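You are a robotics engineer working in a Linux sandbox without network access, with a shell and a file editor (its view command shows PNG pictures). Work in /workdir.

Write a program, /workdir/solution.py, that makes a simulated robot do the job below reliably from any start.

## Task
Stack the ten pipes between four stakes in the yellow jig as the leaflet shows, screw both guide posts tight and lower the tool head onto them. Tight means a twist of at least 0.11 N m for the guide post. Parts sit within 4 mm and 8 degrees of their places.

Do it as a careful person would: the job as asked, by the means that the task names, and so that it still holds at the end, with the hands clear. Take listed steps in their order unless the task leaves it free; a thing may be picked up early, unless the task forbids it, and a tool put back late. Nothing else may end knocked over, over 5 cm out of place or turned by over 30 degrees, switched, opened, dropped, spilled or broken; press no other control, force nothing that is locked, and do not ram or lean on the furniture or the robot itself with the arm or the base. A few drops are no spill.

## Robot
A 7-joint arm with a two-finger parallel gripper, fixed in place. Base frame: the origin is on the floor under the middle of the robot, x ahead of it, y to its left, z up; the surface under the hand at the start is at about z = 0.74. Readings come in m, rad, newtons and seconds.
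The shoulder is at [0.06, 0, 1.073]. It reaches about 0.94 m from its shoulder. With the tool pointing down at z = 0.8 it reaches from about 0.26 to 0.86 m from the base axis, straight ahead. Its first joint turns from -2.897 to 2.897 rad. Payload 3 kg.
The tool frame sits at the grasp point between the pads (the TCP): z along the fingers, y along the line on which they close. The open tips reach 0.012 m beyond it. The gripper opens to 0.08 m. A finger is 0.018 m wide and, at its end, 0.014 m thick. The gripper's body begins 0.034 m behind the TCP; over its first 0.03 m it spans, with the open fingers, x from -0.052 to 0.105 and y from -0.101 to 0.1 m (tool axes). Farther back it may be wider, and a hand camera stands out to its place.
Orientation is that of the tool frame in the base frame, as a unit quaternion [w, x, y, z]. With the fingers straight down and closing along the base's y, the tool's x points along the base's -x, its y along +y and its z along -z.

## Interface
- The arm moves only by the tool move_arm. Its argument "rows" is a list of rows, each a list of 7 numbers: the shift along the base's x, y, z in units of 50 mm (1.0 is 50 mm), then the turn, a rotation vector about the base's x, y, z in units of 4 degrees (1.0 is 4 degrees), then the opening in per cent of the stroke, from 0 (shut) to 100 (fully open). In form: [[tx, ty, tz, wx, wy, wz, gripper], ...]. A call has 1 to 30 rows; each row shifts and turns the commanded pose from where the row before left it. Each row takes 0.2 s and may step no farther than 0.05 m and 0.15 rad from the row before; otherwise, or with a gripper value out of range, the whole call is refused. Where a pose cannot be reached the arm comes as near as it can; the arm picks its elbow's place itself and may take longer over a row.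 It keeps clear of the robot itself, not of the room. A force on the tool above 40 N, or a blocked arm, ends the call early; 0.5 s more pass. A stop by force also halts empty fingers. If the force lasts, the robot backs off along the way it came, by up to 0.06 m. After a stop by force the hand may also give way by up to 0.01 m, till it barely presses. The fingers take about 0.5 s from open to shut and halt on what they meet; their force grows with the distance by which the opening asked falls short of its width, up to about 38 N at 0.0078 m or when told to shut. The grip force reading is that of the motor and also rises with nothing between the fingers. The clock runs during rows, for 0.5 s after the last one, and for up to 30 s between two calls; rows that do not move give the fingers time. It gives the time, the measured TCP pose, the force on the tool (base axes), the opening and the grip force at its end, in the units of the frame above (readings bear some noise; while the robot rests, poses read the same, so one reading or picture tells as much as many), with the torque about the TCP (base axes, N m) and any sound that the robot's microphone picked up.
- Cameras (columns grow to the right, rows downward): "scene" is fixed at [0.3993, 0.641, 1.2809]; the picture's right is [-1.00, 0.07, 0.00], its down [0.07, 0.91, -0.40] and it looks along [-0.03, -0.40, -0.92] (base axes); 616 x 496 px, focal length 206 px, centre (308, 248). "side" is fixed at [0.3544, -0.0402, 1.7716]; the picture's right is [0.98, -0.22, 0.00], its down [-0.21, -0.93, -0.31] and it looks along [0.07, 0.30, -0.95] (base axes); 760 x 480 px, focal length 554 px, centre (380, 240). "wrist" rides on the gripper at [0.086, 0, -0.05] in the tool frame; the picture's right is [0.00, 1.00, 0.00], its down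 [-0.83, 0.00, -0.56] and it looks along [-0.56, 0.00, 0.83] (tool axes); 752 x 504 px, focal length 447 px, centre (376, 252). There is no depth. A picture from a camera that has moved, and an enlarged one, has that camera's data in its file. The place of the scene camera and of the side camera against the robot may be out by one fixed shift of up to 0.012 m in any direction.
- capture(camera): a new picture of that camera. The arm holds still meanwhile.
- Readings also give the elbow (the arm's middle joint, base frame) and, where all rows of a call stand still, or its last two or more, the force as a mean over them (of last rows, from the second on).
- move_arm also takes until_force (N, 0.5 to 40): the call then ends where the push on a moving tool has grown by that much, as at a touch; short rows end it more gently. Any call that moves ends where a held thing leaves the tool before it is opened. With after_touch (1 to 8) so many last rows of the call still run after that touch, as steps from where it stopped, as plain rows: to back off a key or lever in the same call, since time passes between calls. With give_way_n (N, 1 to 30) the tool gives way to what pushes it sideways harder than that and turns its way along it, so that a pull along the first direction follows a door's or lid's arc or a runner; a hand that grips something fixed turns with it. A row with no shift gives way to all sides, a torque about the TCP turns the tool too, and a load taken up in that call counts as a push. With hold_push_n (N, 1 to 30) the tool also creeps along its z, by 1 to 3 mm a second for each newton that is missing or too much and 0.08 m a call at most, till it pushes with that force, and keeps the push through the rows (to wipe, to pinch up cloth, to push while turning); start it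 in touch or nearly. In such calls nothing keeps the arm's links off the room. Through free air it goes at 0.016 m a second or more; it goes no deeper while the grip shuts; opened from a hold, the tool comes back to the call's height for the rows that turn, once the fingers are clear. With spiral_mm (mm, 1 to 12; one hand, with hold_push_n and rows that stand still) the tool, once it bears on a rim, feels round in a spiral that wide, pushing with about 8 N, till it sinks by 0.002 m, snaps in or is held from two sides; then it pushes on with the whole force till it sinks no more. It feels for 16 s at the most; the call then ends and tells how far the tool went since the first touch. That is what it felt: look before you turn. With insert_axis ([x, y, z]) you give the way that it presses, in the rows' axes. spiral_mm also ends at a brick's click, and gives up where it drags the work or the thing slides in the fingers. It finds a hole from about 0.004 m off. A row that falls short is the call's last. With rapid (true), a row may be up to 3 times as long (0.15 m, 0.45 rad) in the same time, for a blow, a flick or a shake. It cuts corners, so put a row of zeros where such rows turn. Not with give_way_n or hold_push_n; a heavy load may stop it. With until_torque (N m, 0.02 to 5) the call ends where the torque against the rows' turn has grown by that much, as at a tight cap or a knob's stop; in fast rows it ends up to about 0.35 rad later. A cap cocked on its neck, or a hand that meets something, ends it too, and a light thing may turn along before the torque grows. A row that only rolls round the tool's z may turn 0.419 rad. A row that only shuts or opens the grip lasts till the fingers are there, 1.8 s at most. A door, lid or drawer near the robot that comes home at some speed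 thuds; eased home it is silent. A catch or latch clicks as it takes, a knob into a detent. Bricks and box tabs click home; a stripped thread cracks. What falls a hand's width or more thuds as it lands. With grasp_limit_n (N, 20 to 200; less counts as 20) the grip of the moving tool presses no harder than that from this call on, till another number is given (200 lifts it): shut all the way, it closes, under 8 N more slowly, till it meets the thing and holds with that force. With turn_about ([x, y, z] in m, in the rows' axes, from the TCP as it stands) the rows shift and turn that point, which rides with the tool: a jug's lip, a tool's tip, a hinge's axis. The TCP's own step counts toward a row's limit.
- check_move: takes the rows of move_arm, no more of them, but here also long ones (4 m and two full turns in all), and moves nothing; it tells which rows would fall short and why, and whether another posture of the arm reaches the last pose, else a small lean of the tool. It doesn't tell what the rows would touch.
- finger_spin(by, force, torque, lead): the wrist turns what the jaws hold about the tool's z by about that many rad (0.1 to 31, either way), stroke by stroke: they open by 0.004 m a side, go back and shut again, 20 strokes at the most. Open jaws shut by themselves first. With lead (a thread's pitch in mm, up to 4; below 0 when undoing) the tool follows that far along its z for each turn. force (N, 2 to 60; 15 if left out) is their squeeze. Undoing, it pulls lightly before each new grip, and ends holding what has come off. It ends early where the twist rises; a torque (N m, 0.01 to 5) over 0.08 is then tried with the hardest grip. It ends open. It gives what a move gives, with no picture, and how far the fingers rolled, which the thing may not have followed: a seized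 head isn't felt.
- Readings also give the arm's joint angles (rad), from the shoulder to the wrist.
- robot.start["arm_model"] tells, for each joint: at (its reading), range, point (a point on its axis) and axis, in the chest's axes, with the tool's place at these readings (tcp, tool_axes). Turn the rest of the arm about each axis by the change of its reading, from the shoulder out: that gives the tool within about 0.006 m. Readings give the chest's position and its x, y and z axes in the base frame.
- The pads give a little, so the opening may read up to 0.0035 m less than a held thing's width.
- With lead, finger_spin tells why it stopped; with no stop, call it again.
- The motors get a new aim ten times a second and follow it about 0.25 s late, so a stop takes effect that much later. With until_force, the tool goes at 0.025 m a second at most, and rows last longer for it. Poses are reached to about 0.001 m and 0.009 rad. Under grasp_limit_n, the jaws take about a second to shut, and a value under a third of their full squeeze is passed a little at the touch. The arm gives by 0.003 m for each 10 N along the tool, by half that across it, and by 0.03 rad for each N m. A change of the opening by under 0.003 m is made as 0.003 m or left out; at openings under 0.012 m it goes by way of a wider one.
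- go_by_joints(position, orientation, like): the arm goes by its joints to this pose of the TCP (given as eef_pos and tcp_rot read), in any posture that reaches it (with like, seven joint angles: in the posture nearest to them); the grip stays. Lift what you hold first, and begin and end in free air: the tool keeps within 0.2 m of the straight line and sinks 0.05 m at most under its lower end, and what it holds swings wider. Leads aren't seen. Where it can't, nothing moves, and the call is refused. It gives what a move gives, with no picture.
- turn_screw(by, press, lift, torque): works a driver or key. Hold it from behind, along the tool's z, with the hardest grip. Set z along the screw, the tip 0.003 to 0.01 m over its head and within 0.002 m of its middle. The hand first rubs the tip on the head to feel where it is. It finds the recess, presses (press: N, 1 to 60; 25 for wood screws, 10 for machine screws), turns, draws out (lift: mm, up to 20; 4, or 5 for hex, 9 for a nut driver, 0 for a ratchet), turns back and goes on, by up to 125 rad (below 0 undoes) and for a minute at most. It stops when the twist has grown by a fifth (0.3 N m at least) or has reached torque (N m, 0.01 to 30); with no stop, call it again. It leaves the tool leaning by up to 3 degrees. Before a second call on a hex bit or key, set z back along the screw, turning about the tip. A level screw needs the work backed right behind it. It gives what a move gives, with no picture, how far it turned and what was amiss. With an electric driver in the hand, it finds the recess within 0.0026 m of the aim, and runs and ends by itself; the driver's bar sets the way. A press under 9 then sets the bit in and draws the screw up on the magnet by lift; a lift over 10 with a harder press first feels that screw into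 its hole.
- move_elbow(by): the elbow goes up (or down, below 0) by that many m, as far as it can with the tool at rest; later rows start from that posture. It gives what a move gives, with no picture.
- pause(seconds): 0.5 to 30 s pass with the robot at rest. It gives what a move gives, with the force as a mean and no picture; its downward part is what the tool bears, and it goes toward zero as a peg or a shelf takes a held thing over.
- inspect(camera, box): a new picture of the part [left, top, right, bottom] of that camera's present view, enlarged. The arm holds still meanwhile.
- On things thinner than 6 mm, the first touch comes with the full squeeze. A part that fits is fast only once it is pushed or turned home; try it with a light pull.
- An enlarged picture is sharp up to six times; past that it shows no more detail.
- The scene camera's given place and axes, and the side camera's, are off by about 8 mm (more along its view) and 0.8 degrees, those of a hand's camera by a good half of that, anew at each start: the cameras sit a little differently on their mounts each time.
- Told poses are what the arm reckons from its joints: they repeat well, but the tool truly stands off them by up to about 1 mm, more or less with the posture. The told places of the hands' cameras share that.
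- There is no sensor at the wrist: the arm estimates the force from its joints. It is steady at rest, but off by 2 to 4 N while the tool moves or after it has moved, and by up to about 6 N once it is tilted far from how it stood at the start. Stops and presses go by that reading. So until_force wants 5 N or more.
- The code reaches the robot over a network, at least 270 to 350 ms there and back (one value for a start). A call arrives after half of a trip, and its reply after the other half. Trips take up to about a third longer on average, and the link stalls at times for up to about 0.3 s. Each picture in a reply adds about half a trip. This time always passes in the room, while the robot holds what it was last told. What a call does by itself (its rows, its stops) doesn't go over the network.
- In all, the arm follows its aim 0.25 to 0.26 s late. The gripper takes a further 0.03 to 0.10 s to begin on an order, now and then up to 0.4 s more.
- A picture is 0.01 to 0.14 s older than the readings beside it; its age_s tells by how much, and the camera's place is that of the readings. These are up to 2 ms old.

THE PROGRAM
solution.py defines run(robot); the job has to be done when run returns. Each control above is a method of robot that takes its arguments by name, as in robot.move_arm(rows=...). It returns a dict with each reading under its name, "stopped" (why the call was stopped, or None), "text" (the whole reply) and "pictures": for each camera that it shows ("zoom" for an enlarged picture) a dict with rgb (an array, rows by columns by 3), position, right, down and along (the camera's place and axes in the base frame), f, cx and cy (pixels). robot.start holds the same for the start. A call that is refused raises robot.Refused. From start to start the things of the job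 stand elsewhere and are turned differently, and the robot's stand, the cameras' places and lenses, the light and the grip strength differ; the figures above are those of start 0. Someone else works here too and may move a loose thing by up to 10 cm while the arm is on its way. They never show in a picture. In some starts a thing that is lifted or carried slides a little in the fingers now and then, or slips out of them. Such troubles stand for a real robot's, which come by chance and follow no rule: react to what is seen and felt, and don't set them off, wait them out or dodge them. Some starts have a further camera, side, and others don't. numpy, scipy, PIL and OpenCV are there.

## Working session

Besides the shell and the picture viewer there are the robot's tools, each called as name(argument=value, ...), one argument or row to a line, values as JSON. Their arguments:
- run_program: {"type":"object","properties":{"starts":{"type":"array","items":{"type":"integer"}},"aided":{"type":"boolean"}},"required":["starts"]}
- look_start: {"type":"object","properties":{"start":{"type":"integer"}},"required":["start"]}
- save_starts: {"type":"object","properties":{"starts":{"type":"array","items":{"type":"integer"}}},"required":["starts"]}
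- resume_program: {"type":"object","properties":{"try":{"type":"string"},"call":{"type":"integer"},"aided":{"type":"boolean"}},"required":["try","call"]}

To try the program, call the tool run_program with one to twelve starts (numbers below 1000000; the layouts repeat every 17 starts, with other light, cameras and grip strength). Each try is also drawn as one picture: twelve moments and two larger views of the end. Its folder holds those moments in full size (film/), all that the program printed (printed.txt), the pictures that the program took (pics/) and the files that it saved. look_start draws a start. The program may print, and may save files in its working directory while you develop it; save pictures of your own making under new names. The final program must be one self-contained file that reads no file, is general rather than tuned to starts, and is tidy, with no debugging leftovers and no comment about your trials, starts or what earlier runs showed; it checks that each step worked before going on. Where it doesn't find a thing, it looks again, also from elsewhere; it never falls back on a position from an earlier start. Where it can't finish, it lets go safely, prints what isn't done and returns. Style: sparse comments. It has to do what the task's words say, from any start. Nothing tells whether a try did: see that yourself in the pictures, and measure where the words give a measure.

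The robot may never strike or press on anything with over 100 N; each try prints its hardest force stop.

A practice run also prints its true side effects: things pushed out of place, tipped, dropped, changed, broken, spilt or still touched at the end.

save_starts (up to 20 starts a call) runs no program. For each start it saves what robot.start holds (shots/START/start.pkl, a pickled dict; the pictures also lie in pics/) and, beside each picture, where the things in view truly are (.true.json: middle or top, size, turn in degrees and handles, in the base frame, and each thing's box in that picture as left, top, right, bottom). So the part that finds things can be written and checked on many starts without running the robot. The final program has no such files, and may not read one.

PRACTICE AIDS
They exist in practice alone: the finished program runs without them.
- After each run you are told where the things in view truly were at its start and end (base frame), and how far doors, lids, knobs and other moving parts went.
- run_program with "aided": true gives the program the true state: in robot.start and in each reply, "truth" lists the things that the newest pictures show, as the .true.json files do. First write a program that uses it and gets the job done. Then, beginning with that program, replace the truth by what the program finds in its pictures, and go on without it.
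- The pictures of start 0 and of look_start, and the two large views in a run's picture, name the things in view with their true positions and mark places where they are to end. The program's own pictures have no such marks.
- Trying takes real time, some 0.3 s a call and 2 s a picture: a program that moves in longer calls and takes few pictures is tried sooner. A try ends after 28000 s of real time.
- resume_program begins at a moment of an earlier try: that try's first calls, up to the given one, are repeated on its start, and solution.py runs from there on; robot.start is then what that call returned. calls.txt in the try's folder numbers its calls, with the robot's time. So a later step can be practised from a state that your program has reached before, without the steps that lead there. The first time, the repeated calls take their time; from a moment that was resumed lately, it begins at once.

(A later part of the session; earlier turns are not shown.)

```bash
cd /workdir && ls runs/045_start17002 && cut -c1-190 runs/045_start17002/log.txt | tail -120
```

```text
calls.txt
film
film.png
log.txt
pics
pics.pkl
printed.txt
solution.py
2819.1    align pipe 2 pic 368 0.49 moved [0.7 0.2 0.6] turn 0.4 err [-0.2  1.2  0.9]
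2819.1    align stake 4 pic 368 0.50 moved [1.6 1.8 0.7] turn 0.1 err [-0.4  1.6 -0.1]
2819.1    align stake 3 pic 368 0.45 moved [0.9 2.1 1.1] turn 0.3 err [-1.5  2.3 -0.1]
2819.1    align stake 2 pic 368 0.43 moved [0.9 1.9 1.1] turn 0.2 err [-0.9  1.7  0.4]
2819.1    align stake 3 pic 368 0.48 moved [ 1.7  2.2 -0.1] turn 0.2 err [-0.   2.5 -0. ]
2819.1    align guide post 2 pic 368 0.42 moved [-0.3 -0.1 -0.1] turn 0.1 err [ 1.2  0.6 -0.8]
2819.1 search pipe 0 of 1 views 6 pic 368 t 3.9 [0.0, 0.15, 0.07, 0.0, 0.26, 0.32, 0.33, 0.3, 0.3, 0.29]
2829.7    go_by_joints {'position': [-0.0377, 0.4418, 1.149], 'orientation': [-0.018, -0.138, 0.99, -0.003], 'like': [1.7884344934769039, 0.0, 0.0, 2.1, 0.0, 1.1, 1.5114315298019254]} z 1.14
2840.3    align pipe 2 pic 371 0.54 moved [ 0.7  0.9 -0.6] turn 0.0 err [-0.6  1.8 -0.2]
2840.3    align pipe 2 pic 371 0.49 moved [0.7 0.2 0.6] turn 0.4 err [-0.2  1.2  0.9]
2840.3    align stake 3 pic 371 0.49 moved [1.  1.3 0.8] turn 0.0 err [-1.   1.1  0. ]
2840.3    align stake 4 pic 371 0.43 moved [1.1 1.8 1.1] turn 0.3 err [-1.3  2.  -0.2]
2840.3    align stake 3 pic 371 0.38 moved [1.1 1.6 0.9] turn 0.2 err [-0.6  1.4  0.2]
2840.3    align stake 2 pic 371 0.45 moved [ 1.   1.3 -0.3] turn 0.1 err [-0.8  1.6 -0.3]
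2840.3    align tool head 2 pic 371 0.51 moved [ 1.2 -0.9  2.4] turn 0.3 err [-1.4  1.4  0.1]
2840.3 search pipe 0 of 1 views 6 pic 371 t 5.2 [0.29, 0.25, 0.25, 0.25, 0.24, 0.23, 0.06, 0.09, 0.14, 0.0]
2860.5    align tool head 5 pic 374 0.55 moved [ 0.5 -1.1  0.3] turn 0.3 err [-1.   0.4  0.3]
2860.5 search pipe 0 of 1 views 6 pic 374 t 5.6 [0.23, 0.08, 0.14, 0.3, 0.09, 0.07, 0.04, 0.05, 0.0, 0.0]
2880.8    go_by_joints {'position': [0.3441, 0.3229, 1.1485], 'orientation': [-0.013, -0.414, 0.91, -0.006], 'like': [0.8492322409392769, 0.0, 0.0, 2.1, 0.0, 1.1, -0.004684995513830614]} z 1
2886.3    align pipe 3 pic 377 0.59 moved [ 0.1  0.4 -2.4] turn 0.2 err [-1.2  1.4 -2. ]
2886.3    align pipe 3 pic 377 0.52 moved [-0.2  0.4 -2.6] turn 0.1 err [-1.1  1.3 -2.4]
2886.3    align stake 3 pic 377 0.38 moved [ 0.4  0.4 -1.1] turn 0.2 err [-1.6  0.2 -1.9]
2886.3    align stake 3 pic 377 0.42 moved [ 0.2  2.3 -0.9] turn 0.3 err [-2.2  2.4 -2.1]
2886.3    align stake 3 pic 377 0.40 moved [0.7 2.2 0. ] turn 0.1 err [-1.   2.  -0.7]
2886.3    align stake 3 pic 377 0.39 moved [ 1.1  1.1 -0.8] turn 0.2 err [-0.7  1.4 -0.7]
2886.3 search pipe 0 of 1 views 3 pic 377 t 2.5 [0.0, 0.0, 0.0, 0.13, 0.0, 0.0, 0.23, 0.0, 0.21, 0.17]
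2901.8    align pipe 6 pic 380 0.59 moved [ 0.4  0.3 -2. ] turn 0.2 err [-1.   1.3 -1.7]
2901.8    align pipe 6 pic 380 0.52 moved [ 0.1  0.5 -2.2] turn 0.2 err [-0.8  1.5 -2. ]
2901.8    align stake 6 pic 380 0.43 moved [ 0.5  0.6 -0.5] turn 0.1 err [-1.5  0.4 -1.3]
2901.8    align stake 6 pic 380 0.44 moved [ 0.6  2.3 -0.4] turn 0.3 err [-1.7  2.5 -1.6]
2901.8    align stake 6 pic 380 0.44 moved [0.9 2.1 0.2] turn 0.1 err [-0.9  1.9 -0.6]
2901.8    align stake 6 pic 380 0.44 moved [ 1.2  1.2 -0.6] turn 0.3 err [-0.6  1.5 -0.6]
2901.8 search pipe 0 of 1 views 6 pic 380 t 4.6 [0.0, 0.0, 0.0, 0.0, 0.02, 0.13, 0.05, 0.23, 0.0, 0.0]
2921.8    align pipe 3 pic 383 0.58 moved [ 0.6  0.  -1.2] turn 0.2 err [-0.7  1.  -0.9]
2921.8    align pipe 3 pic 383 0.52 moved [ 0.4 -0.7 -1.8] turn 0.2 err [-0.5  0.3 -1.5]
2921.8    align stake 5 pic 383 0.45 moved [ 1.3  1.7 -0.8] turn 0.4 err [-0.7  1.5 -1.6]
2921.8    align stake 3 pic 383 0.43 moved [0.9 2.3 0.1] turn 0.3 err [-1.4  2.4 -1.1]
2921.8    align stake 3 pic 383 0.45 moved [1.  1.4 0.4] turn 0.2 err [-0.8  1.2 -0.3]
2921.8    align stake 4 pic 383 0.48 moved [ 1.4  1.6 -0.7] turn 0.2 err [-0.4  1.9 -0.7]
2921.8    align guide post 2 pic 383 0.43 moved [-1.4 -0.4 -0.2] turn 0.4 err [ 1.  90.4 -1.8]
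2921.8    align guide post 3 pic 383 0.45 moved [-0.9 -0.1 -0.6] turn 0.1 err [ 0.3  0.5 -1.3]
2921.8 search pipe 0 of 1 views 6 pic 383 t 4.2 [0.0, 0.0, 0.0, 0.08, 0.0, 0.0, 0.0, 0.0, 0.0, 0.0]
2943.9    align stake 2 pic 386 0.50 moved [ 1.7  3.1 -1. ] turn 0.2 err [-0.3  2.9 -1.7]
2943.9    align stake 2 pic 386 0.49 moved [ 0.3 -1.1  0.1] turn 0.2 err [-2.1 -1.  -1.1]
2943.9    align stake 2 pic 386 0.51 moved [ 0.6 -1.1  0.1] turn 0.1 err [-1.1 -1.3 -0.6]
2943.9    align tool head 3 pic 386 0.56 moved [-0.5  1.8 -0.8] turn 0.1 err [-1.5  2.2 -0.5]
2943.9    align guide post 2 pic 386 0.43 moved [-0. -0. -0.] turn 0.1 err [ 1.  90.3 -1.8]
2943.9    align guide post 3 pic 386 0.45 moved [-0. -0. -0.] turn 0.0 err [ 0.3  0.4 -1.4]
2943.9 search pipe 0 of 1 views 6 pic 386 t 3.2 [0.19, 0.0, 0.0, 0.0, 0.0, 0.07, 0.17, 0.0, 0.16, 0.11]
2967.7    align stake 2 pic 389 0.49 moved [ 0.3 -1.1  0.1] turn 0.2 err [-2.1 -1.  -1.1]
2967.7    align stake 2 pic 389 0.51 moved [ 0.6 -1.1  0.1] turn 0.1 err [-1.1 -1.3 -0.6]
2967.7    align tool head 3 pic 389 0.56 moved [-0.1  0.3 -0.2] turn 0.1 err [-1.6  2.4 -0.7]
2967.7    align guide post 2 pic 389 0.42 moved [0.5 1.  0.2] turn 0.3 err [ 1.5 91.4 -1.6]
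2967.7    align guide post 3 pic 389 0.43 moved [ 0.6  0.9 -0.2] turn 0.1 err [ 0.8  1.3 -1.6]
2967.7 search pipe 0 of 1 views 6 pic 389 t 2.9 [0.18, 0.18, 0.27, 0.2, 0.29, 0.27, 0.19, 0.0, 0.15, 0.16]
2993.3    align tool head 3 pic 392 0.60 moved [ 0.  -1.9 -0.3] turn 0.1 err [-1.6  0.5 -1. ]
2993.3    align guide post 2 pic 392 0.42 moved [ 0.   0.1 -0. ] turn 0.1 err [ 1.5 91.5 -1.7]
2993.3    align guide post 3 pic 392 0.43 moved [ 0.  0. -0.] turn 0.0 err [ 0.8  1.4 -1.7]
2993.3 search pipe 0 of 1 views 6 pic 392 t 3.0 [0.18, 0.18, 0.27, 0.2, 0.29, 0.27, 0.19, 0.0, 0.15, 0.16]
3008.4    align tool head 6 pic 395 0.59 moved [-0.8 -0.  -0.7] turn 0.5 err [-2.2  0.4 -1.7]
3008.4 search pipe 0 of 1 views 6 pic 395 t 3.7 [0.0, 0.09, 0.12, 0.0, 0.07, 0.0, 0.04, 0.07, 0.24, 0.04]
3026.3    align tool head 5 pic 398 0.54 moved [-0.2  0.3 -0.7] turn 0.2 err [-2.5  0.8 -2.4]
3026.3 search pipe 0 of 1 views 6 pic 398 t 3.4 [0.0, 0.22, 0.0, 0.09, 0.0, 0.0, 0.0, 0.17, 0.05, 0.0]
3044.6    align pipe 4 pic 401 0.48 moved [-0.   0.4 -2.1] turn 0.4 err [-1.4  1.4 -1.8]
3044.6    align pipe 3 pic 401 0.49 moved [-0.3 -0.2 -2.9] turn 0.3 err [-1.2  0.8 -2.7]
3044.6    align stake 3 pic 401 0.31 moved [-0.2 -0.2  0.1] turn 0.2 err [-2.2 -0.4 -0.7]
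3044.6    align stake 4 pic 401 0.30 moved [-0.2  2.  -0.9] turn 0.3 err [-2.5  2.1 -2.1]
3044.6    align stake 4 pic 401 0.36 moved [ 0.5  1.6 -0.5] turn 0.2 err [-1.3  1.4 -1.2]
3044.6    align stake 3 pic 401 0.41 moved [ 0.1  0.7 -1.5] turn 0.0 err [-1.7  1.1 -1.4]
3044.6    align tool head 2 pic 401 0.49 moved [0.4 1.3 0.2] turn 0.3 err [-2.   2.2 -2.3]
3044.6 search pipe 0 of 1 views 6 pic 401 t 4.3 [0.0, 0.0, 0.0, 0.0, 0.08, 0.0, 0.0, 0.0, 0.08, 0.0]
3064.1    align pipe 3 pic 404 0.55 moved [-0.1  0.4 -2.3] turn 0.4 err [-1.4  1.4 -1.9]
3064.1    align pipe 3 pic 404 0.49 moved [-0.3 -0.2 -2.9] turn 0.3 err [-1.2  0.8 -2.7]
3064.1    align stake 3 pic 404 0.32 moved [-0.5 -0.   0.1] turn 0.1 err [-2.5 -0.2 -0.7]
3064.1    align stake 4 pic 404 0.37 moved [-0.4  2.  -2. ] turn 0.4 err [-2.7  2.2 -3.3]
3064.1    align stake 3 pic 404 0.41 moved [ 0.3  2.1 -0.9] turn 0.2 err [-1.5  1.9 -1.6]
3064.1    align stake 5 pic 404 0.45 moved [ 0.5  1.6 -2. ] turn 0.3 err [-1.3  1.9 -1.9]
3064.1    align guide post 3 pic 404 0.46 moved [-1.6 -1.1  0.3] turn 0.0 err [-0.1 90.5 -1.4]
3064.1    align guide post 2 pic 404 0.41 moved [-1.7 -1.1  0.5] turn 0.2 err [-0.9  0.2 -1.2]
3064.1 search pipe 0 of 1 views 6 pic 404 t 4.6 [0.0, 0.0, 0.0, 0.13, 0.0, 0.02, 0.0, 0.0, 0.0, 0.0]
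3081.3    align stake 2 pic 407 0.49 moved [ 1.1  3.5 -2.3] turn 0.3 err [-0.7  3.8 -2.2]
3081.3    align guide post 6 pic 407 0.44 moved [ 0.1  0.7 -0.4] turn 0.2 err [ 0.1 91.  -1.8]
3081.3    align guide post 4 pic 407 0.40 moved [ 0.4  0.1 -0.6] turn 0.1 err [-0.6  0.3 -1.8]
3081.3 search pipe 0 of 1 views 6 pic 407 t 4.1 [0.0, 0.0, 0.02, 0.0, 0.0, 0.0, 0.12, 0.09, 0.15, 0.14]
3101.0    align guide post 4 pic 410 0.39 moved [ 0.1  0.6 -0.1] turn 0.1 err [ 0.1 91.7 -1.9]
3101.0    align guide post 3 pic 410 0.37 moved [ 0.1  1.3 -0. ] turn 0.2 err [-0.5  1.7 -1.8]
3101.0 search pipe 0 of 1 views 6 pic 410 t 3.4 [0.0, 0.14, 0.0, 0.0, 0.0, 0.18, 0.17, 0.16, 0.0, 0.0]
3119.1    align guide post 2 pic 413 0.36 moved [ 2.1 -0.7  0.1] turn 0.2 err [ 2.2 91.1 -1.8]
3119.1    align guide post 3 pic 413 0.42 moved [ 1.7 -0.9  0.7] turn 0.2 err [ 1.3  0.8 -1.1]
3119.1 search pipe 0 of 1 views 6 pic 413 t 4.5 [0.22, 0.2, 0.21, 0.23, 0.15, 0.24, 0.16, 0.24, 0.23, 0.24]
3138.8    align pipe 2 pic 416 0.55 moved [ 0.9  0.6 -0. ] turn 0.0 err [-0.4  1.6  0.3]
3138.8    align pipe 2 pic 416 0.50 moved [-0.   0.7 -0.7] turn 0.2 err [-0.9  1.6 -0.5]
3138.8    align stake 4 pic 416 0.52 moved [1.6 1.6 0.4] turn 0.1 err [-0.4  1.4 -0.4]
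3138.8    align stake 3 pic 416 0.48 moved [1.1 1.9 1.5] turn 0.3 err [-1.3  2.   0.3]
3138.8    align stake 2 pic 416 0.45 moved [1.1 1.4 1.8] turn 0.3 err [-0.7  1.2  1. ]
3138.8    align stake 3 pic 416 0.48 moved [1.6 1.6 0.2] turn 0.2 err [-0.2  1.9  0.3]
3138.8    align guide post 2 pic 416 0.40 moved [-0.3 -0.1  0. ] turn 0.1 err [ 1.   0.7 -1.1]
3138.8 search pipe 1 of 1 views 6 pic 416 t 4.2 [0.03, 0.33, 0.0, 0.27, 0.35, 0.34, 0.33, 0.26, 0.34, 0.29] [-27.  46.  29.] [0.07, 1.0, -0.03]
3138.8 PLAN pipe 1 0 t 0.2 none
3138.8 PLAN pipe 1 20 t 0.2 none
3138.8 PLAN pipe 1 3020 t 0.2 none
3138.8 PRINT Stopping: no pipe can be brought to its place.
3155.4 PRINT Not done: place pipe (1), place tool head (1), place guide post (2), tighten guide post (2)
3155.4 FRAME [0.4066, 0.394, 0.7401]
3155.4 END short pipe [-0.3  0.3  0. ] -45.0 2
3155.4 END short pipe [-0.5 -0.5  0. ] -45.0 62
3155.4 END short pipe [ 0.  -0.5  0. ] -45.0 133
3155.4 END short pipe [ 324.3  -79.6 -773. ] 166.0 19
3155.4 END short pipe [-0.2  0.3  0. ] -45.0 13
3155.4 END short pipe [-0.  -0.5  0.4] -45.0 2
3155.4 END short pipe [ 0.5 -0.5  0.4] -45.0 62
3155.4 END short pipe [-0.4  1.   0.4] -45.0 87
3155.4 END short pipe [-0.5  1.  -0.2] -45.0 2
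3155.4 END short pipe [ 0.  -0.5 -0.2] -45.0 63
3155.4 END blue stake [ 0.2 -0.9  0. ] -44.0 0
3155.4 END blue stake [ 0.  -0.2  0. ] -27.0 0
3155.4 END blue stake [ 0.2 -0.   0. ] -41.0 0
3155.4 END blue stake [ 0.  -0.7  0. ] -61.0 0
3155.4 END red tool head [-464.1  -30.9 -157. ] 45.0 0
3155.4 END guide post [276. -45.  -8.] -45.0 0
```

```bash
cd /workdir && cat tail.py && cat drops.py && cat build.py
```

```text
# ======== debug tail
import builtins, pickle, time, traceback
_LOG, _PICS, _STATE = [], [], {}
np.set_printoptions(precision=1, suppress=True, linewidth=200)
_U, _V = np.array([1, -1, 0]) / 2 ** .5, np.array([1, 1, 0]) / 2 ** .5
def _log(*a):
    job = _STATE.get('job'); _LOG.append(('%6.1f ' % job.arm.reading['time'] if job else '') + ' '.join(map(str, a)))
def print(*a): _log('PRINT', *a); 'held thing left' in a[0] or 'forced' in a[0] or _STATE.setdefault('said', []).append(' '.join(map(str, a)).replace('Looking again', '')[:50])
def _b(p):
    job = _STATE['job']
    return (placed(np.linalg.inv(job.bench.frame), np.array(p)) if job.bench else np.array(p)) * 1000
def _desc(T):
    q = polar(T); return '%s tilt %.0f yaw %.0f span %.3f' % (_b(origin(T)).round(), np.hypot(q[3], q[4]) / DEG, q[5] / DEG + 45, np.linalg.norm(wrist_of(T)[0]))
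def _err(part):
    tr = [np.array(t['centre']) for t in _STATE.get('truth') or [] if part.kind.name in t['name']]
    if not tr: return ''
    e = min(placed(part.pose, (part.shape.low + part.shape.high) / 2) - tr, key=np.linalg.norm)
    return 'err %s' % (np.array([e @ _U, e @ _V, e[2]]) * 1000)
def _wrap(cls, name, after=None, before=None):
    f = getattr(cls, name) if cls else globals()[name]
    def g(*a, **k):
        if before: before(*a, **k)
        t = time.process_time(); r = f(*a, **k); _STATE['dt'] = time.process_time() - t
        if after: after(r, *a, **k)
        return r
    if cls: setattr(cls, name, g)
    else: globals()[name] = g
def _look(self):
    r = self.robot.capture(camera='wrist'); _STATE['truth'] = r.get('truth'); p = dict(r['pictures']['wrist'])
    _PICS.append(dict(t=self.reading['time'], pic={**p, 'rgb': cv2.imencode('.jpg', p['rgb'], [1, 97])[1]}, truth=r.get('truth'), tool=self.pose,
                      mount=self.camera.mount, light=self.camera.light))
    return View(p, self.camera, rows=380)
Arm.look = _look
def _order(r, self, control, **k):
    x = self.reading; _STATE['q'] = np.maximum(_STATE.get('q', 0), np.abs(x['joint angles']))
    if r and 'left the tool' in r: _STATE.setdefault('said', []).append('LOST %s at %s' % (_STATE['job'].load and _STATE['job'].load.kind.name, _b(origin(self.pose)).round()))
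    if r or control != 'move_arm' or len(k) > 1 or 'short' in x['text'].split('truth')[0] or 'out of reach' in x['text']:
        _log('  ', control, {a: b for a, b in k.items() if a != 'rows'}, 'z %.4f' % x['eef_pos'][2], 'F', x['contact_force'], 'Tz', x['ft_torque'][2], 'w', x['width'], (r or '').replace('the force on the tool changed by as much as was asked', 'TOUCH').split(';')[0][:110],
             [l[:150] for l in x['text'].split('\n') if not l.startswith(('joints allow', 'stopped', 'mean force')) and l.split(':')[0] not in ('time', 'eef_pos', 'tcp_rot', 'contact_force', 'ft_torque', 'width', 'gripper_force', 'joint angles', 'elbow', 'chest position', 'chest axes', 'stopped', 'truth')][:4] or '')
_wrap(Arm, 'order', _order)
_wrap(Arm, 'grip', lambda r, s, o: o or _log('   grip', r, s.reading['gripper_force'], np.round(s.reading['joint angles'], 2).tolist()))
_wrap(Arm, 'feel', lambda r, s, *g: _log('   feel short %.1f' % (r * 1000)))
_wrap(Arm, 'reaches', lambda r, s, p: r or _log('   no reach', _desc(p[-1])))
def _aligned(r, views, thing, sigma, frame, *a, **k):
    _STATE.setdefault('first', []).append(r)
    if not _STATE.get('searching'):
        old = _STATE['old']
        _log('   align', thing.kind.name if thing.kind else 'jig/other', len(views), 'pic', len(_PICS) - 1, '%.2f' % r, 'moved', (_b(origin(thing.pose)) - _b(origin(old))), 'turn %.1f' % (np.linalg.norm(turn_between(old, thing.pose)) / DEG), _err(thing) if thing.kind else '')
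        _PICS[-1].setdefault('fits', []).append((thing.kind.name if thing.kind else 'jig', old, thing.pose))
_wrap(None, 'align', _aligned, lambda v, thing, *a, **k: _STATE.update(old=thing.pose))
def _searched(r, views, kind, wanted, *a):
    _STATE['searching'] = False
    _log('search', kind.name, len(r), 'of', wanted, 'views', len(views), 'pic', len(_PICS) - 1, 't %.1f' % _STATE['dt'], _STATE.pop('scores', ''), *['%s %s' % (_b(origin(p.pose)).round(), np.round(rotated(np.linalg.inv(_STATE['job'].bench.frame), axis(p.pose)), 2).tolist()) for p in r if wanted < 4])
    _PICS[-1].setdefault('fits', []).extend((kind.name, p.pose, p.pose) for p in r)
_wrap(None, 'search', _searched, lambda *a: _STATE.update(searching=True))
def _inhand(r, view, part, tool, width):
    _STATE['searching'] = False; old = _STATE['old2']
    _log('   inhand', part.kind.name, 'pic', len(_PICS) - 1, '%.2f' % _STATE['first'][0], 'n', len(_STATE['first']), 'w', width, 'moved', (_b(origin(part.pose)) - _b(origin(old))), 'turn %.1f' % (np.linalg.norm(turn_between(old, part.pose)) / DEG), _err(part))
    _PICS[-1].setdefault('fits', []).append((part.kind.name, old, part.pose))
_wrap(None, 'find_in_hand', _inhand, lambda v, part, *a: _STATE.update(searching=True, old2=part.pose, first=[]))
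_wrap(None, 'find_mouth', lambda r, v, p, *a: _log('   mouth %.2f' % r, 'moved', _b(origin(p.pose)) - _b(origin(_STATE['old3']))) or _STATE.setdefault('first', []).append(r), lambda v, p, *a: _STATE.update(old3=p.pose))
_wrap(Job, 'square_up', lambda r, s, seat, c: _STATE.setdefault('said', []).append('push %s %s %.1f' % (r, bool(c), seat.error() * 1000)), lambda s, seat, c: _log('SQUARE %.1f' % (seat.error() * 1000)))
_wrap(None, 'fit_at', lambda r, *a: _STATE.setdefault('scores', []).append(round(float(r[0]), 2)))
_wrap(Job, 'plan', lambda r, s, part, goals, via=(), mov=(): _log('PLAN', part.kind.name, len(goals), len(via) + 1000 * len(mov), 't %.1f' % _STATE['dt'], *((_desc(r.start @ r.grasp.pose), '->', _desc(r.goal @ r.grasp.pose), 'g', origin(r.grasp.pose) * 1000) if r else ('none',))))
_wrap(Bench, 'note_leaflet', lambda r, s, T: _log('LEAF', T is not None and _b(origin(T)).round()) or T is None and _STATE.setdefault('said', []).append('NO LEAF'))
_wrap(Job, 'tighten', before=lambda s, seat: _log('TIGHTEN'))
_wrap(Job, 'calibrate', lambda r, s, t: _log('CAL', r, s.arm.camera.mount * 1000, s.arm.camera.light, r and np.round(origin(s.bench.frame), 4).tolist()))
_wrap(Job, '__init__', lambda r, s, robot: _STATE.update(job=s))
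_run = run
def run(robot):
    _first = robot.start.get('truth')
    try:
        _run(robot)
    except Exception:
        _log(traceback.format_exc()); _STATE.setdefault('said', []).append('CRASH ' + traceback.format_exc()[-200:])
    job = _STATE['job']
    if job.bench:
        _log('FRAME', np.round(origin(job.bench.frame), 4).tolist())
    if job.bench and _STATE.get('truth') and _first:
        seen = {}
        for c in ('scene', 'wrist'):
            for t in robot.capture(camera=c).get('truth') or []: seen[t['name'], tuple(t['centre'])] = t
        J = np.array([t for t in _first if t['name'] == 'guide post'][0]['centre']) - .4 * _U + .045 * _V
        want = {'pipe': [((n - 1) / 2 - k) * .0387 * _U + (.79 + .0276 * r) * Z for r, n in enumerate((4, 3, 2, 1)) for k in range(n)],
                'stake': [a * _U + b * _V + .789 * Z for a in (.083, -.083) for b in (.045, -.045)], 'post': [a * _U + .862 * Z for a in (.124, -.124)], 'head': [.94 * Z]}
        worst = {}
        for (n, c), t in seen.items():
            k = n.split()[-1]; e = min(np.array(c) - J * (1, 1, 0) - want[k], key=np.linalg.norm)
            _log('END', n, np.array([e @ _U, e @ _V, e[2]]) * 1000, t['yaw'], t['tilt']); worst.setdefault(k, []).append(np.linalg.norm(e) * 1000)
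        _STATE.setdefault('said', []).append(' '.join('%d %s %.1f' % (len(v), k, max(v)) for k, v in worst.items()))
    open('log.txt', 'w').write('\n'.join(_LOG)); pickle.dump(_PICS, open('pics.pkl', 'wb'))
    builtins.print(_STATE.get('said'), _STATE['q'][[0, 2, 4]])
_wrap(Job, 'push', before=lambda s, a, b, f: _log('PUSH', _desc(a), _b(origin(b)) - _b(origin(a))) or f < 15 and _STATE.setdefault('said', []).append('NUDGE'))
_work = Job.work
def _work2(self):
    try: _work(self)
    except Trouble: raise
    except Exception:
        _log(traceback.format_exc()); _STATE.setdefault('said', []).append('WORKCRASH ' + traceback.format_exc()[-200:]); raise
Job.work = _work2
_wrap(Job, 'sight_stack', lambda r, s: _log('STACK', np.array([q.overhang() @ _V for q in s.bench.seats if q.kind is PIPE and q.part]) * 1000, 'err', [_err(q.part).strip('er []').split()[1:2] for q in s.bench.seats if q.kind is PIPE and q.part], _desc(s.arm.aim)))
# forced drops: the thousands digit of the start picks what is dropped
import os
_S = int(os.getcwd().split('start')[-1]); _rng = np.random.default_rng(_S)
_PLAN = {0: [(STAKE, k) for k in range(4)], 1: [(STAKE, int(_rng.integers(4))), (PIPE, int(_rng.integers(10)))],
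         2: [(POST, int(_rng.integers(2))), (HEAD, 0)],
         3: [(PIPE, int(k)) for k in _rng.choice(10, 2, replace=False)],
         4: [(STAKE, int(_rng.integers(4))), (POST, int(_rng.integers(2)))],
         5: [(HEAD, 0)], 6: [(POST, int(_rng.integers(2)))], 7: [(PIPE, int(_rng.integers(10)))], 8: [(STAKE, int(_rng.integers(4)))],
         9: [(STAKE, 0), (STAKE, 1), (STAKE, 2), (STAKE, 3), (POST, 0), (POST, 1)]}[_S // 1000 % 10] if _S < 20000 else []
if _S // 1000 == 17: _PLAN = [(PIPE, int(k)) for k in _rng.choice(np.arange(2, 10), 3, replace=False)]
_follow, _lower = Arm.follow, Job.lower
def _lower2(self, spot, goal):
    seats = [s for s in self.bench.seats if s.kind is spot.kind]
    if spot in seats and (spot.kind, seats.index(spot)) in _PLAN and not any(p.kind is STAKE and p is not self.load and abs(p.pose[2, 2]) < .9 for p in self.bench.parts):
        _PLAN.remove((spot.kind, seats.index(spot))); _STATE['drop'] = _rng.uniform(0.55, 0.9) if _S // 1000 == 17 else _rng.uniform() * 0.85
    return _lower(self, spot, goal)
def _follow2(self, poses):
    f = _STATE.pop('drop', None)
    if f is None: return _follow(self, poses)
    n = max(1, int(f * len(poses))); a = max(0, n - 10); job = _STATE['job']
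    if a: _follow(self, poses[:a])
    rows = self.rows(poses[a:n + 3])
    for r in rows[n - a:]: r[6] = min(100, (self.reading['width'] + 0.008) / 0.0008)
    self.order('move_arm', rows=rows)
    _log('DROP', job.load.kind.name, '%.2f' % f, _desc(self.aim)); _STATE.setdefault('said', []).append('DROP %s %.2f' % (job.load.kind.name, f))
    self.robot.pause(seconds=1); self.grip(0)
    raise Upset('forced')
Arm.follow, Job.lower = _follow2, _lower2
if _S // 1000 == 10:
    _step = Job.step
    def _step2(self):
        self.bench.match()
        if all(s.part for s in self.bench.seats[:4]): raise Trouble('stakes in')
        return _step(self)
    Job.step = _step2
import sys,dev
open('/workdir/solution.py','w').write(dev.source()+''.join(open(f'/workdir/{t}.py').read() for t in sys.argv[1:]))
```

```bash
cd /workdir && grep -nE "PRINT|DROP|search pipe [1-9]|PLAN|NUDGE|PUSH|STACK|force on|SQUARE" runs/045_start17002/log.txt | grep -v TOUCH | cut -c1-210 | sed -n 1,110p
```

```text
7:  65.9 search pipe 10 of 10 views 10 pic 10 t 6.9 [0.0, 0.45, 0.45, 0.45, 0.12, 0.52, 0.52, 0.49, 0.44, 0.39, 0.1, 0.42, 0.44]
11:  65.9 PLAN stake 1 0 t 0.1 [-401.  -85.   55.] tilt 0 yaw 0 span 0.536 -> [83. 45. 61.] tilt 0 yaw 50 span 0.487 g [ 0.   0.  12.5]
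21: 131.8 PLAN stake 1 0 t 0.1 [-401.  -30.   55.] tilt 0 yaw 4 span 0.576 -> [-83.  45.  61.] tilt 0 yaw 48 span 0.497 g [ 0.   0.  12.5]
31: 163.4 PLAN stake 1 0 t 0.1 [-401.   25.   54.] tilt 0 yaw 7 span 0.618 -> [ 83. -45.  61.] tilt 0 yaw 51 span 0.398 g [ 0.   0.  12.5]
42: 202.2 PLAN stake 1 0 t 0.1 [-401.   80.   54.] tilt 0 yaw 39 span 0.662 -> [-83. -45.  61.] tilt 0 yaw 46 span 0.410 g [ 0.   0.  12.5]
52: 234.5 PLAN pipe 1 0 t 0.1 [-256. -130.   32.] tilt 7 yaw 55 span 0.398 -> [58. -4. 54.] tilt 0 yaw 2 span 0.438 g [-4.5  0.  -4. ]
63: 264.6 PLAN pipe 1 0 t 0.1 [ 271. -127.   35.] tilt 7 yaw 122 span 0.364 -> [ 7. -4. 62.] tilt 0 yaw -3 span 0.437 g [-4.5  0.  -4. ]
74: 297.2 PLAN pipe 1 0 t 0.1 [-258.  -66.   34.] tilt 7 yaw 58 span 0.448 -> [-31.  -4.  62.] tilt 0 yaw -8 span 0.441 g [-4.5  0.  -4. ]
79: 319.7 DROP pipe 0.85 [-31.  -5. 125.] tilt 0 yaw -8 span 0.435
81: 322.8 PRINT Looking again: forced.
83: 327.1 STACK [ 1.5 -0.1] err [['1.6'], ['1.']] [-31.  -5. 175.] tilt 0 yaw -8 span 0.437
92: 346.6 search pipe 1 of 1 views 3 pic 32 t 0.5 [0.41] [-59.  34.  49.] [-0.15, -0.98, -0.12]
97: 358.2 PLAN pipe 1 0 t 0.7 [-60.  18.  52.] tilt 10 yaw 161 span 0.442 -> [-31.  16.  62.] tilt 0 yaw -7 span 0.460 g [-4.5  0.  16. ]
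108: 400.1 PLAN pipe 1 0 t 0.1 [265. -62.  34.] tilt 7 yaw 118 span 0.417 -> [-60.  -4.  63.] tilt 27 yaw -11 span 0.472 g [-4.5  0.  -4. ]
113: 421.7 DROP pipe 0.56 [ 31.   1. 141.] tilt 19 yaw 23 span 0.449
115: 424.9 PRINT Looking again: forced.
127: 432.7 STACK [ 1.7 -0.3  0. ] err [['0.4'], ['0.8'], ['1.3']] [   7. -162.  326.] tilt 8 yaw -0 span 0.309
136: 449.7 search pipe 1 of 1 views 3 pic 42 t 1.2 [0.0, 0.0, 0.37] [180. -53.  26.] [0.08, -1.0, -0.03]
143: 463.9 PLAN pipe 1 0 t 0.4 none
144: 463.9 PLAN pipe 1 24 t 9.5 [183. -93.  32.] tilt 2 yaw 23 span 0.373 -> [ 482. -155.   24.] tilt 15 yaw 50 span 0.541 g [ 7.  0. 40.]
149: 495.8    move_arm {} z 0.8722 F [0.2, 1.3, 0.0] Tz 0.2 w 0.0 stopped in row 14: the force on the tool passed its limit at 40 N (the readings are from after the stop) ['stops so far: 1, the hardest at 40 N'
150: 495.8 PRINT Looking again: stopped in row 14: the force on the tool passed its limit at 40 N (the readings are from after the stop); the commanded pose is now the measured one.
162: 508.2 STACK [ 1.6 -0.3  0. ] err [['0.3'], ['0.7'], ['1.3']] [   8. -162.  326.] tilt 8 yaw -0 span 0.309
274: 793.9 search pipe 1 of 1 views 6 pic 89 t 3.0 [0.0, 0.0, 0.0, 0.0, 0.34, 0.37] [512. -72. 202.] [-0.05, 0.99, 0.15]
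281: 808.9 PLAN pipe 1 0 t 0.0 [512. -77. 205.] tilt 8 yaw 50 span 0.549 -> [-60.  -4.  63.] tilt 27 yaw -11 span 0.472 g [-4.5  0.  -4. ]
283: 818.4 PRINT Looking again: a pipe isn't where it should be.
295: 829.4 STACK [ 1.7 -0.3  0. ] err [['0.3'], ['0.7'], ['1.3']] [   8. -162.  326.] tilt 8 yaw -0 span 0.309
299: 852.1 search pipe 1 of 1 views 3 pic 97 t 3.3 [0.0, 0.18, 0.18, 0.25, 0.29, 0.21, 0.3, 0.34, 0.0, 0.17] [505. 110. 254.] [0.02, -0.4, 0.92]
306: 869.3 PLAN pipe 1 0 t 0.2 [501. 102. 277.] tilt 82 yaw 89 span 0.663 -> [-60. -24.  63.] tilt 27 yaw -11 span 0.454 g [ -4.5   0.  -24. ]
308: 881.1 PRINT Looking again: a pipe isn't where it should be.
320: 894.7 STACK [ 1.6 -0.4  0. ] err [['0.3'], ['0.7'], ['1.3']] [   8. -162.  326.] tilt 8 yaw 0 span 0.309
453:1219.7 search pipe 1 of 1 views 6 pic 150 t 5.2 [0.0, 0.01, 0.13, 0.18, 0.21, 0.08, 0.11, 0.26, 0.32, 0.24] [-218.  -85.   10.] [0.0, 1.0, -0.0]
460:1240.7 PLAN pipe 1 0 t 0.0 none
461:1240.7 PLAN pipe 1 24 t 0.0 none
462:1240.7 PLAN pipe 1 9024 t 0.2 [-218.  -89.   15.] tilt 0 yaw -30 span 0.431 -> [-60.  -4.  63.] tilt 27 yaw -11 span 0.472 g [-4.5  0.  -4. ]
463:1240.7 PLAN pipe 1 0 t 0.1 [-263.   -2.   35.] tilt 7 yaw 60 span 0.502 -> [-60.  -4.  63.] tilt 27 yaw -11 span 0.472 g [-4.5  0.  -4. ]
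474:1277.6 PLAN pipe 1 0 t 0.1 [-218.  -89.   15.] tilt 0 yaw -30 span 0.431 -> [39. -4. 82.] tilt 0 yaw 0 span 0.434 g [-4.5  0.  -4. ]
476:1282.2 PRINT Looking again: a pipe isn't where it should be.
488:1291.8 STACK [ 1.7 -0.3 -0.   0. ] err [['0.4'], ['0.7'], ['1.3'], ['1.6']] [   8. -162.  326.] tilt 8 yaw 0 span 0.309
615:1592.8 search pipe 1 of 1 views 6 pic 203 t 4.7 [0.0, 0.19, 0.0, 0.0, 0.34, 0.0, 0.0, 0.09, 0.08, 0.1] [513. -69. 200.] [0.05, -0.99, -0.16]
618:1608.0 SQUARE 2.3
619:1608.0 PUSH [58. 88. 69.] tilt 0 yaw 2 span 0.527 [-0.  -8.8  0. ]
631:1628.6 PLAN pipe 1 0 t 0.0 [513. -74. 203.] tilt 9 yaw 50 span 0.550 -> [39. -4. 82.] tilt 0 yaw 0 span 0.434 g [-4.5  0.  -4. ]
633:1639.2 PRINT Looking again: a pipe isn't where it should be.
645:1651.5 STACK [ 0.4 -0.3  0.  -0. ] err [['0.4'], ['0.8'], ['1.3'], ['1.6']] [   8. -162.  326.] tilt 8 yaw -0 span 0.309
654:1688.2 search pipe 1 of 1 views 6 pic 216 t 5.8 [0.0, 0.15, 0.18, 0.25, 0.24, 0.27, 0.33, 0.13, 0.22, 0.19] [491. 225. 185.] [-0.0, -1.0, 0.0]
663:1711.2 PLAN pipe 1 0 t 0.0 [488. 201. 188.] tilt 45 yaw 32 span 0.705 -> [ 39. -24.  82.] tilt 0 yaw 0 span 0.414 g [ -4.5   0.  -24. ]
665:1720.4 PRINT Looking again: a pipe isn't where it should be.
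677:1731.7 STACK [ 0.4 -0.3  0.  -0. ] err [['0.4'], ['0.8'], ['1.4'], ['1.6']] [   8. -162.  326.] tilt 8 yaw -0 span 0.309
801:2023.7 search pipe 1 of 1 views 6 pic 267 t 1.5 [0.0, 0.28, 0.0, 0.47] [-9. 21. 24.] [0.01, -1.0, -0.03]
810:2042.4 PLAN pipe 1 0 t 0.2 none
811:2042.4 PLAN pipe 1 24 t 0.2 none
812:2042.4 PLAN pipe 1 8024 t 0.2 none
813:2042.4 PLAN pipe 1 0 t 0.1 [269.   3.  35.] tilt 7 yaw 113 span 0.475 -> [39. -4. 82.] tilt 0 yaw 0 span 0.434 g [-4.5  0.  -4. ]
824:2078.4 PLAN pipe 1 0 t 0.2 none
825:2078.4 PLAN pipe 1 24 t 0.1 none
826:2078.4 PLAN pipe 1 7024 t 0.1 none
827:2078.4 PLAN pipe 1 0 t 0.0 [-260.   62.   33.] tilt 7 yaw 63 span 0.557 -> [-12.  -4.  87.] tilt 0 yaw -5 span 0.436 g [-4.5  0.  -4. ]
838:2113.2 PLAN pipe 1 0 t 0.1 none
839:2113.2 PLAN pipe 1 24 t 0.2 none
840:2113.2 PLAN pipe 1 6024 t 0.2 none
841:2113.2 PLAN pipe 1 0 t 0.1 [262.  67.  34.] tilt 7 yaw 111 span 0.531 -> [-51.  -4.  87.] tilt 0 yaw -10 span 0.441 g [-4.5  0.  -4. ]
846:2137.3 DROP pipe 0.64 [ -4.  21. 141.] tilt 2 yaw 11 span 0.453
848:2140.9 PRINT Looking again: forced.
860:2149.6 STACK [ 0.4 -0.3  0.1  0.  -0.  -0.2] err [['0.4'], ['0.7'], ['1.4'], ['1.6'], ['0.9'], ['1.']] [   8. -162.  326.] tilt 8 yaw 0 span 0.309
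870:2166.3 search pipe 1 of 2 views 3 pic 282 t 3.7 [0.51, 0.0, 0.0, 0.0, 0.0, 0.0, 0.17, 0.0, 0.13, 0.0, 0.21, 0.0] [ 37.  51. 109.] [0.72, -0.7, 0.06]
938:2354.5 search pipe 1 of 1 views 6 pic 309 t 1.5 [0.0, 0.1, 0.46] [-22.  -4.  27.] [0.02, 1.0, 0.06]
941:2365.8 PLAN pipe 1 0 t 0.1 none
942:2365.8 PLAN pipe 1 24 t 0.1 none
943:2365.8 PLAN pipe 1 6024 t 0.1 none
944:2365.8 PLAN pipe 1 0 t 0.0 [ 40.  48. 114.] tilt 4 yaw 46 span 0.494 -> [-51.  -4.  87.] tilt 0 yaw -10 span 0.441 g [-4.5  0.  -4. ]
959:2400.4 PLAN pipe 1 0 t 0.1 none
960:2400.4 PLAN pipe 1 24 t 0.1 none
961:2400.4 PLAN pipe 1 5024 t 0.1 none
962:2400.4 PLAN pipe 1 0 t 0.0 [-263.  126.   35.] tilt 0 yaw 65 span 0.634 -> [ 19.  -4. 110.] tilt 0 yaw -2 span 0.432 g [-4.5  0.  -4. ]
973:2434.8 PLAN pipe 1 0 t 0.2 none
974:2434.8 PLAN pipe 1 24 t 0.2 none
975:2434.8 PLAN pipe 1 4024 t 0.2 none
976:2434.8 PLAN pipe 1 0 t 0.1 [272. 130.  34.] tilt 7 yaw 110 span 0.592 -> [-31.  -4. 115.] tilt 0 yaw -8 span 0.436 g [-4.5  0.  -4. ]
987:2471.7 PLAN pipe 1 0 t 0.2 none
988:2471.7 PLAN pipe 1 24 t 0.2 none
989:2471.7 PLAN pipe 1 3024 t 0.2 none
990:2471.7 PLAN tool head 6 0 t 0.2 [ -25. -162.   68.] tilt 1 yaw -15 span 0.287 -> [-465.  -35.   71.] tilt 0 yaw 44 span 0.615 g [0. 0. 6.]
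1000:2524.9 PLAN pipe 1 0 t 0.2 none
1001:2524.9 PLAN pipe 1 20 t 0.2 none
1002:2524.9 PLAN pipe 1 3020 t 0.2 none
1176:3138.8 search pipe 1 of 1 views 6 pic 416 t 4.2 [0.03, 0.33, 0.0, 0.27, 0.35, 0.34, 0.33, 0.26, 0.34, 0.29] [-27.  46.  29.] [0.07, 1.0, -0.03]
1177:3138.8 PLAN pipe 1 0 t 0.2 none
1178:3138.8 PLAN pipe 1 20 t 0.2 none
1179:3138.8 PLAN pipe 1 3020 t 0.2 none
1180:3138.8 PRINT Stopping: no pipe can be brought to its place.
1181:3155.4 PRINT Not done: place pipe (1), place tool head (1), place guide post (2), tighten guide post (2)
```

View /workdir/runs/045_start17002/film.png

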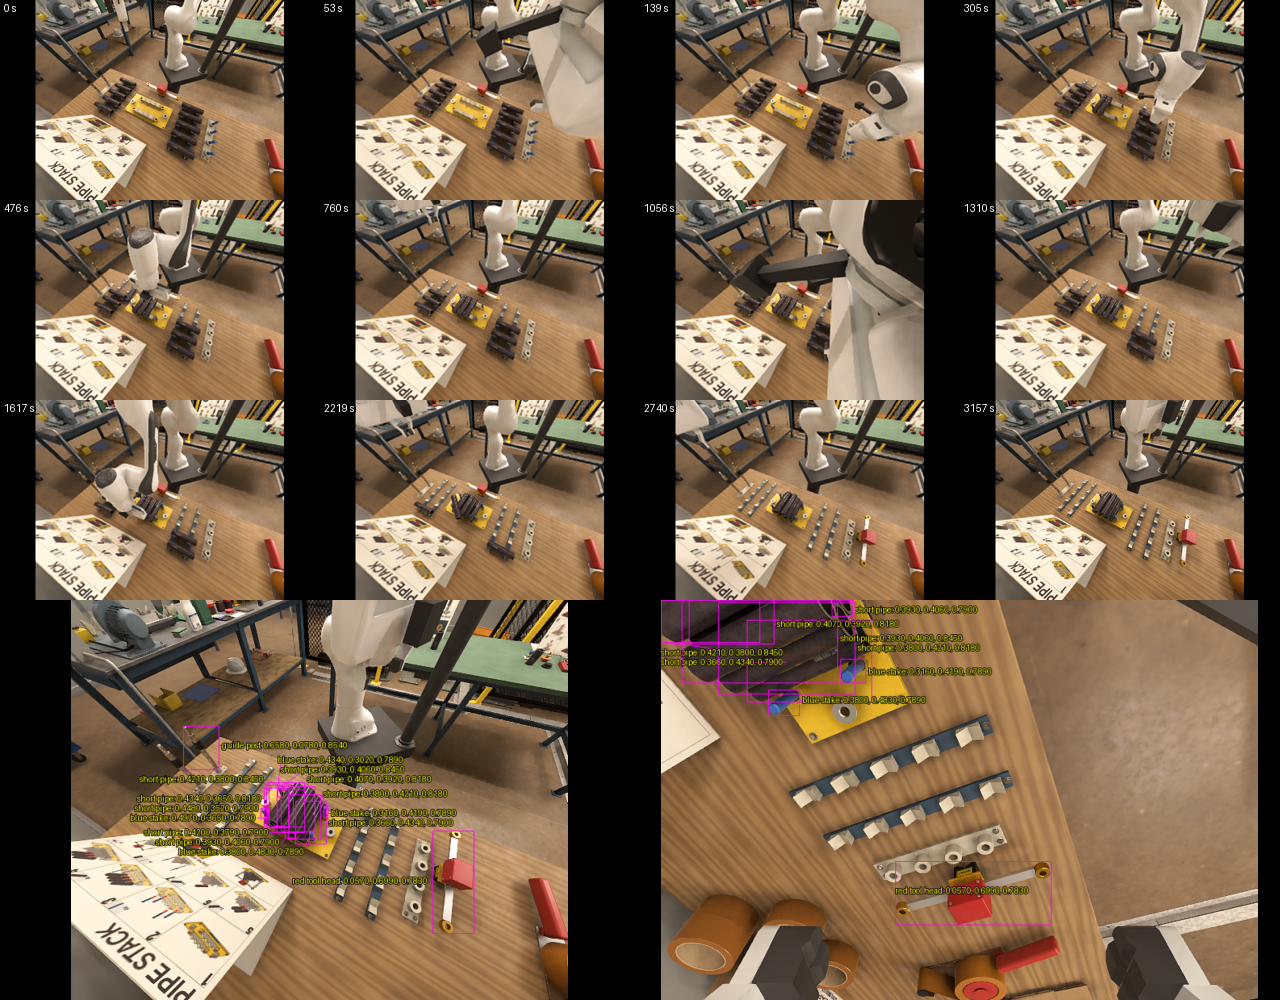

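```bash
cd /workdir && sed -n 136,152p runs/045_start17002/log.txt | cut -c1-330; grep -n "" runs/045_start17002/calls.txt | awk -F'[ :]+' '{print}' | grep -nE " (48[0-9]|49[0-9])\.[0-9]" | cut -c1-260 | head -20
```

```text
 449.7 search pipe 1 of 1 views 3 pic 42 t 1.2 [0.0, 0.0, 0.37] [180. -53.  26.] [0.08, -1.0, -0.03]
 459.4    mouth 0.99 moved [-0.2  0.2 -0. ]
 459.4    align pipe 1 pic 43 0.39 moved [-0.4 -0.  -0. ] turn 0.0 err [-1.5  0.6  0.1]
 461.6    mouth 0.99 moved [-0.2  0.3 -0. ]
 461.6    align pipe 1 pic 44 0.47 moved [-0.1  0.   0.1] turn 0.0 err [-1.   1.1  0.2]
 463.9    mouth 0.99 moved [-0.2 -0.1 -0. ]
 463.9    align pipe 1 pic 45 0.52 moved [ 0.6 -0.  -0.1] turn 0.2 err [-0.9  1.2  0. ]
 463.9 PLAN pipe 1 0 t 0.4 none
 463.9 PLAN pipe 1 24 t 9.5 [183. -93.  32.] tilt 2 yaw 23 span 0.373 -> [ 482. -155.   24.] tilt 15 yaw 50 span 0.541 g [ 7.  0. 40.]
 479.7    align pipe 1 pic 46 0.36 moved [ 1.1 -2.9 -0.1] turn 1.0 err [ 0.2 -1.7  9.1]
 485.1    move_arm {'until_force': 7.5} z 0.7717 F [1.5, 0.8, -0.9] Tz 0.19 w 0.0461  
 485.1    feel short 0.4
 486.8    grip 0.0331 21.9 [0.75, 0.41, -0.22, 2.52, 0.48, 0.22, -0.8]
 495.8    move_arm {} z 0.8722 F [0.2, 1.3, 0.0] Tz 0.2 w 0.0 stopped in row 14: the force on the tool passed its limit at 40 N (the readings are from after the stop) ['stops so far: 1, the hardest at 40 N']
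 495.8 PRINT Looking again: stopped in row 14: the force on the tool passed its limit at 40 N (the readings are from after the stop); the commanded pose is now the measured one.
 500.1    move_arm {'until_force': 15} z 0.9206 F [1.3, 0.4, -1.9] Tz -0.01 w 0.0079  ['stops so far: 1, the hardest at 40 N']
 508.2    mouth 0.99 moved [-0.3  1.9 -0. ]
202:202:202 480.0 s capture
203:203:203 481.3 s move_arm
204:204:204 485.1 s move_arm
205:205:205 486.8 s move_arm
206:206:206 488.1 s move_arm
207:207:207 492.3 s move_arm
208:208:208 495.8 s move_arm
209:209:209 497.1 s move_arm
```

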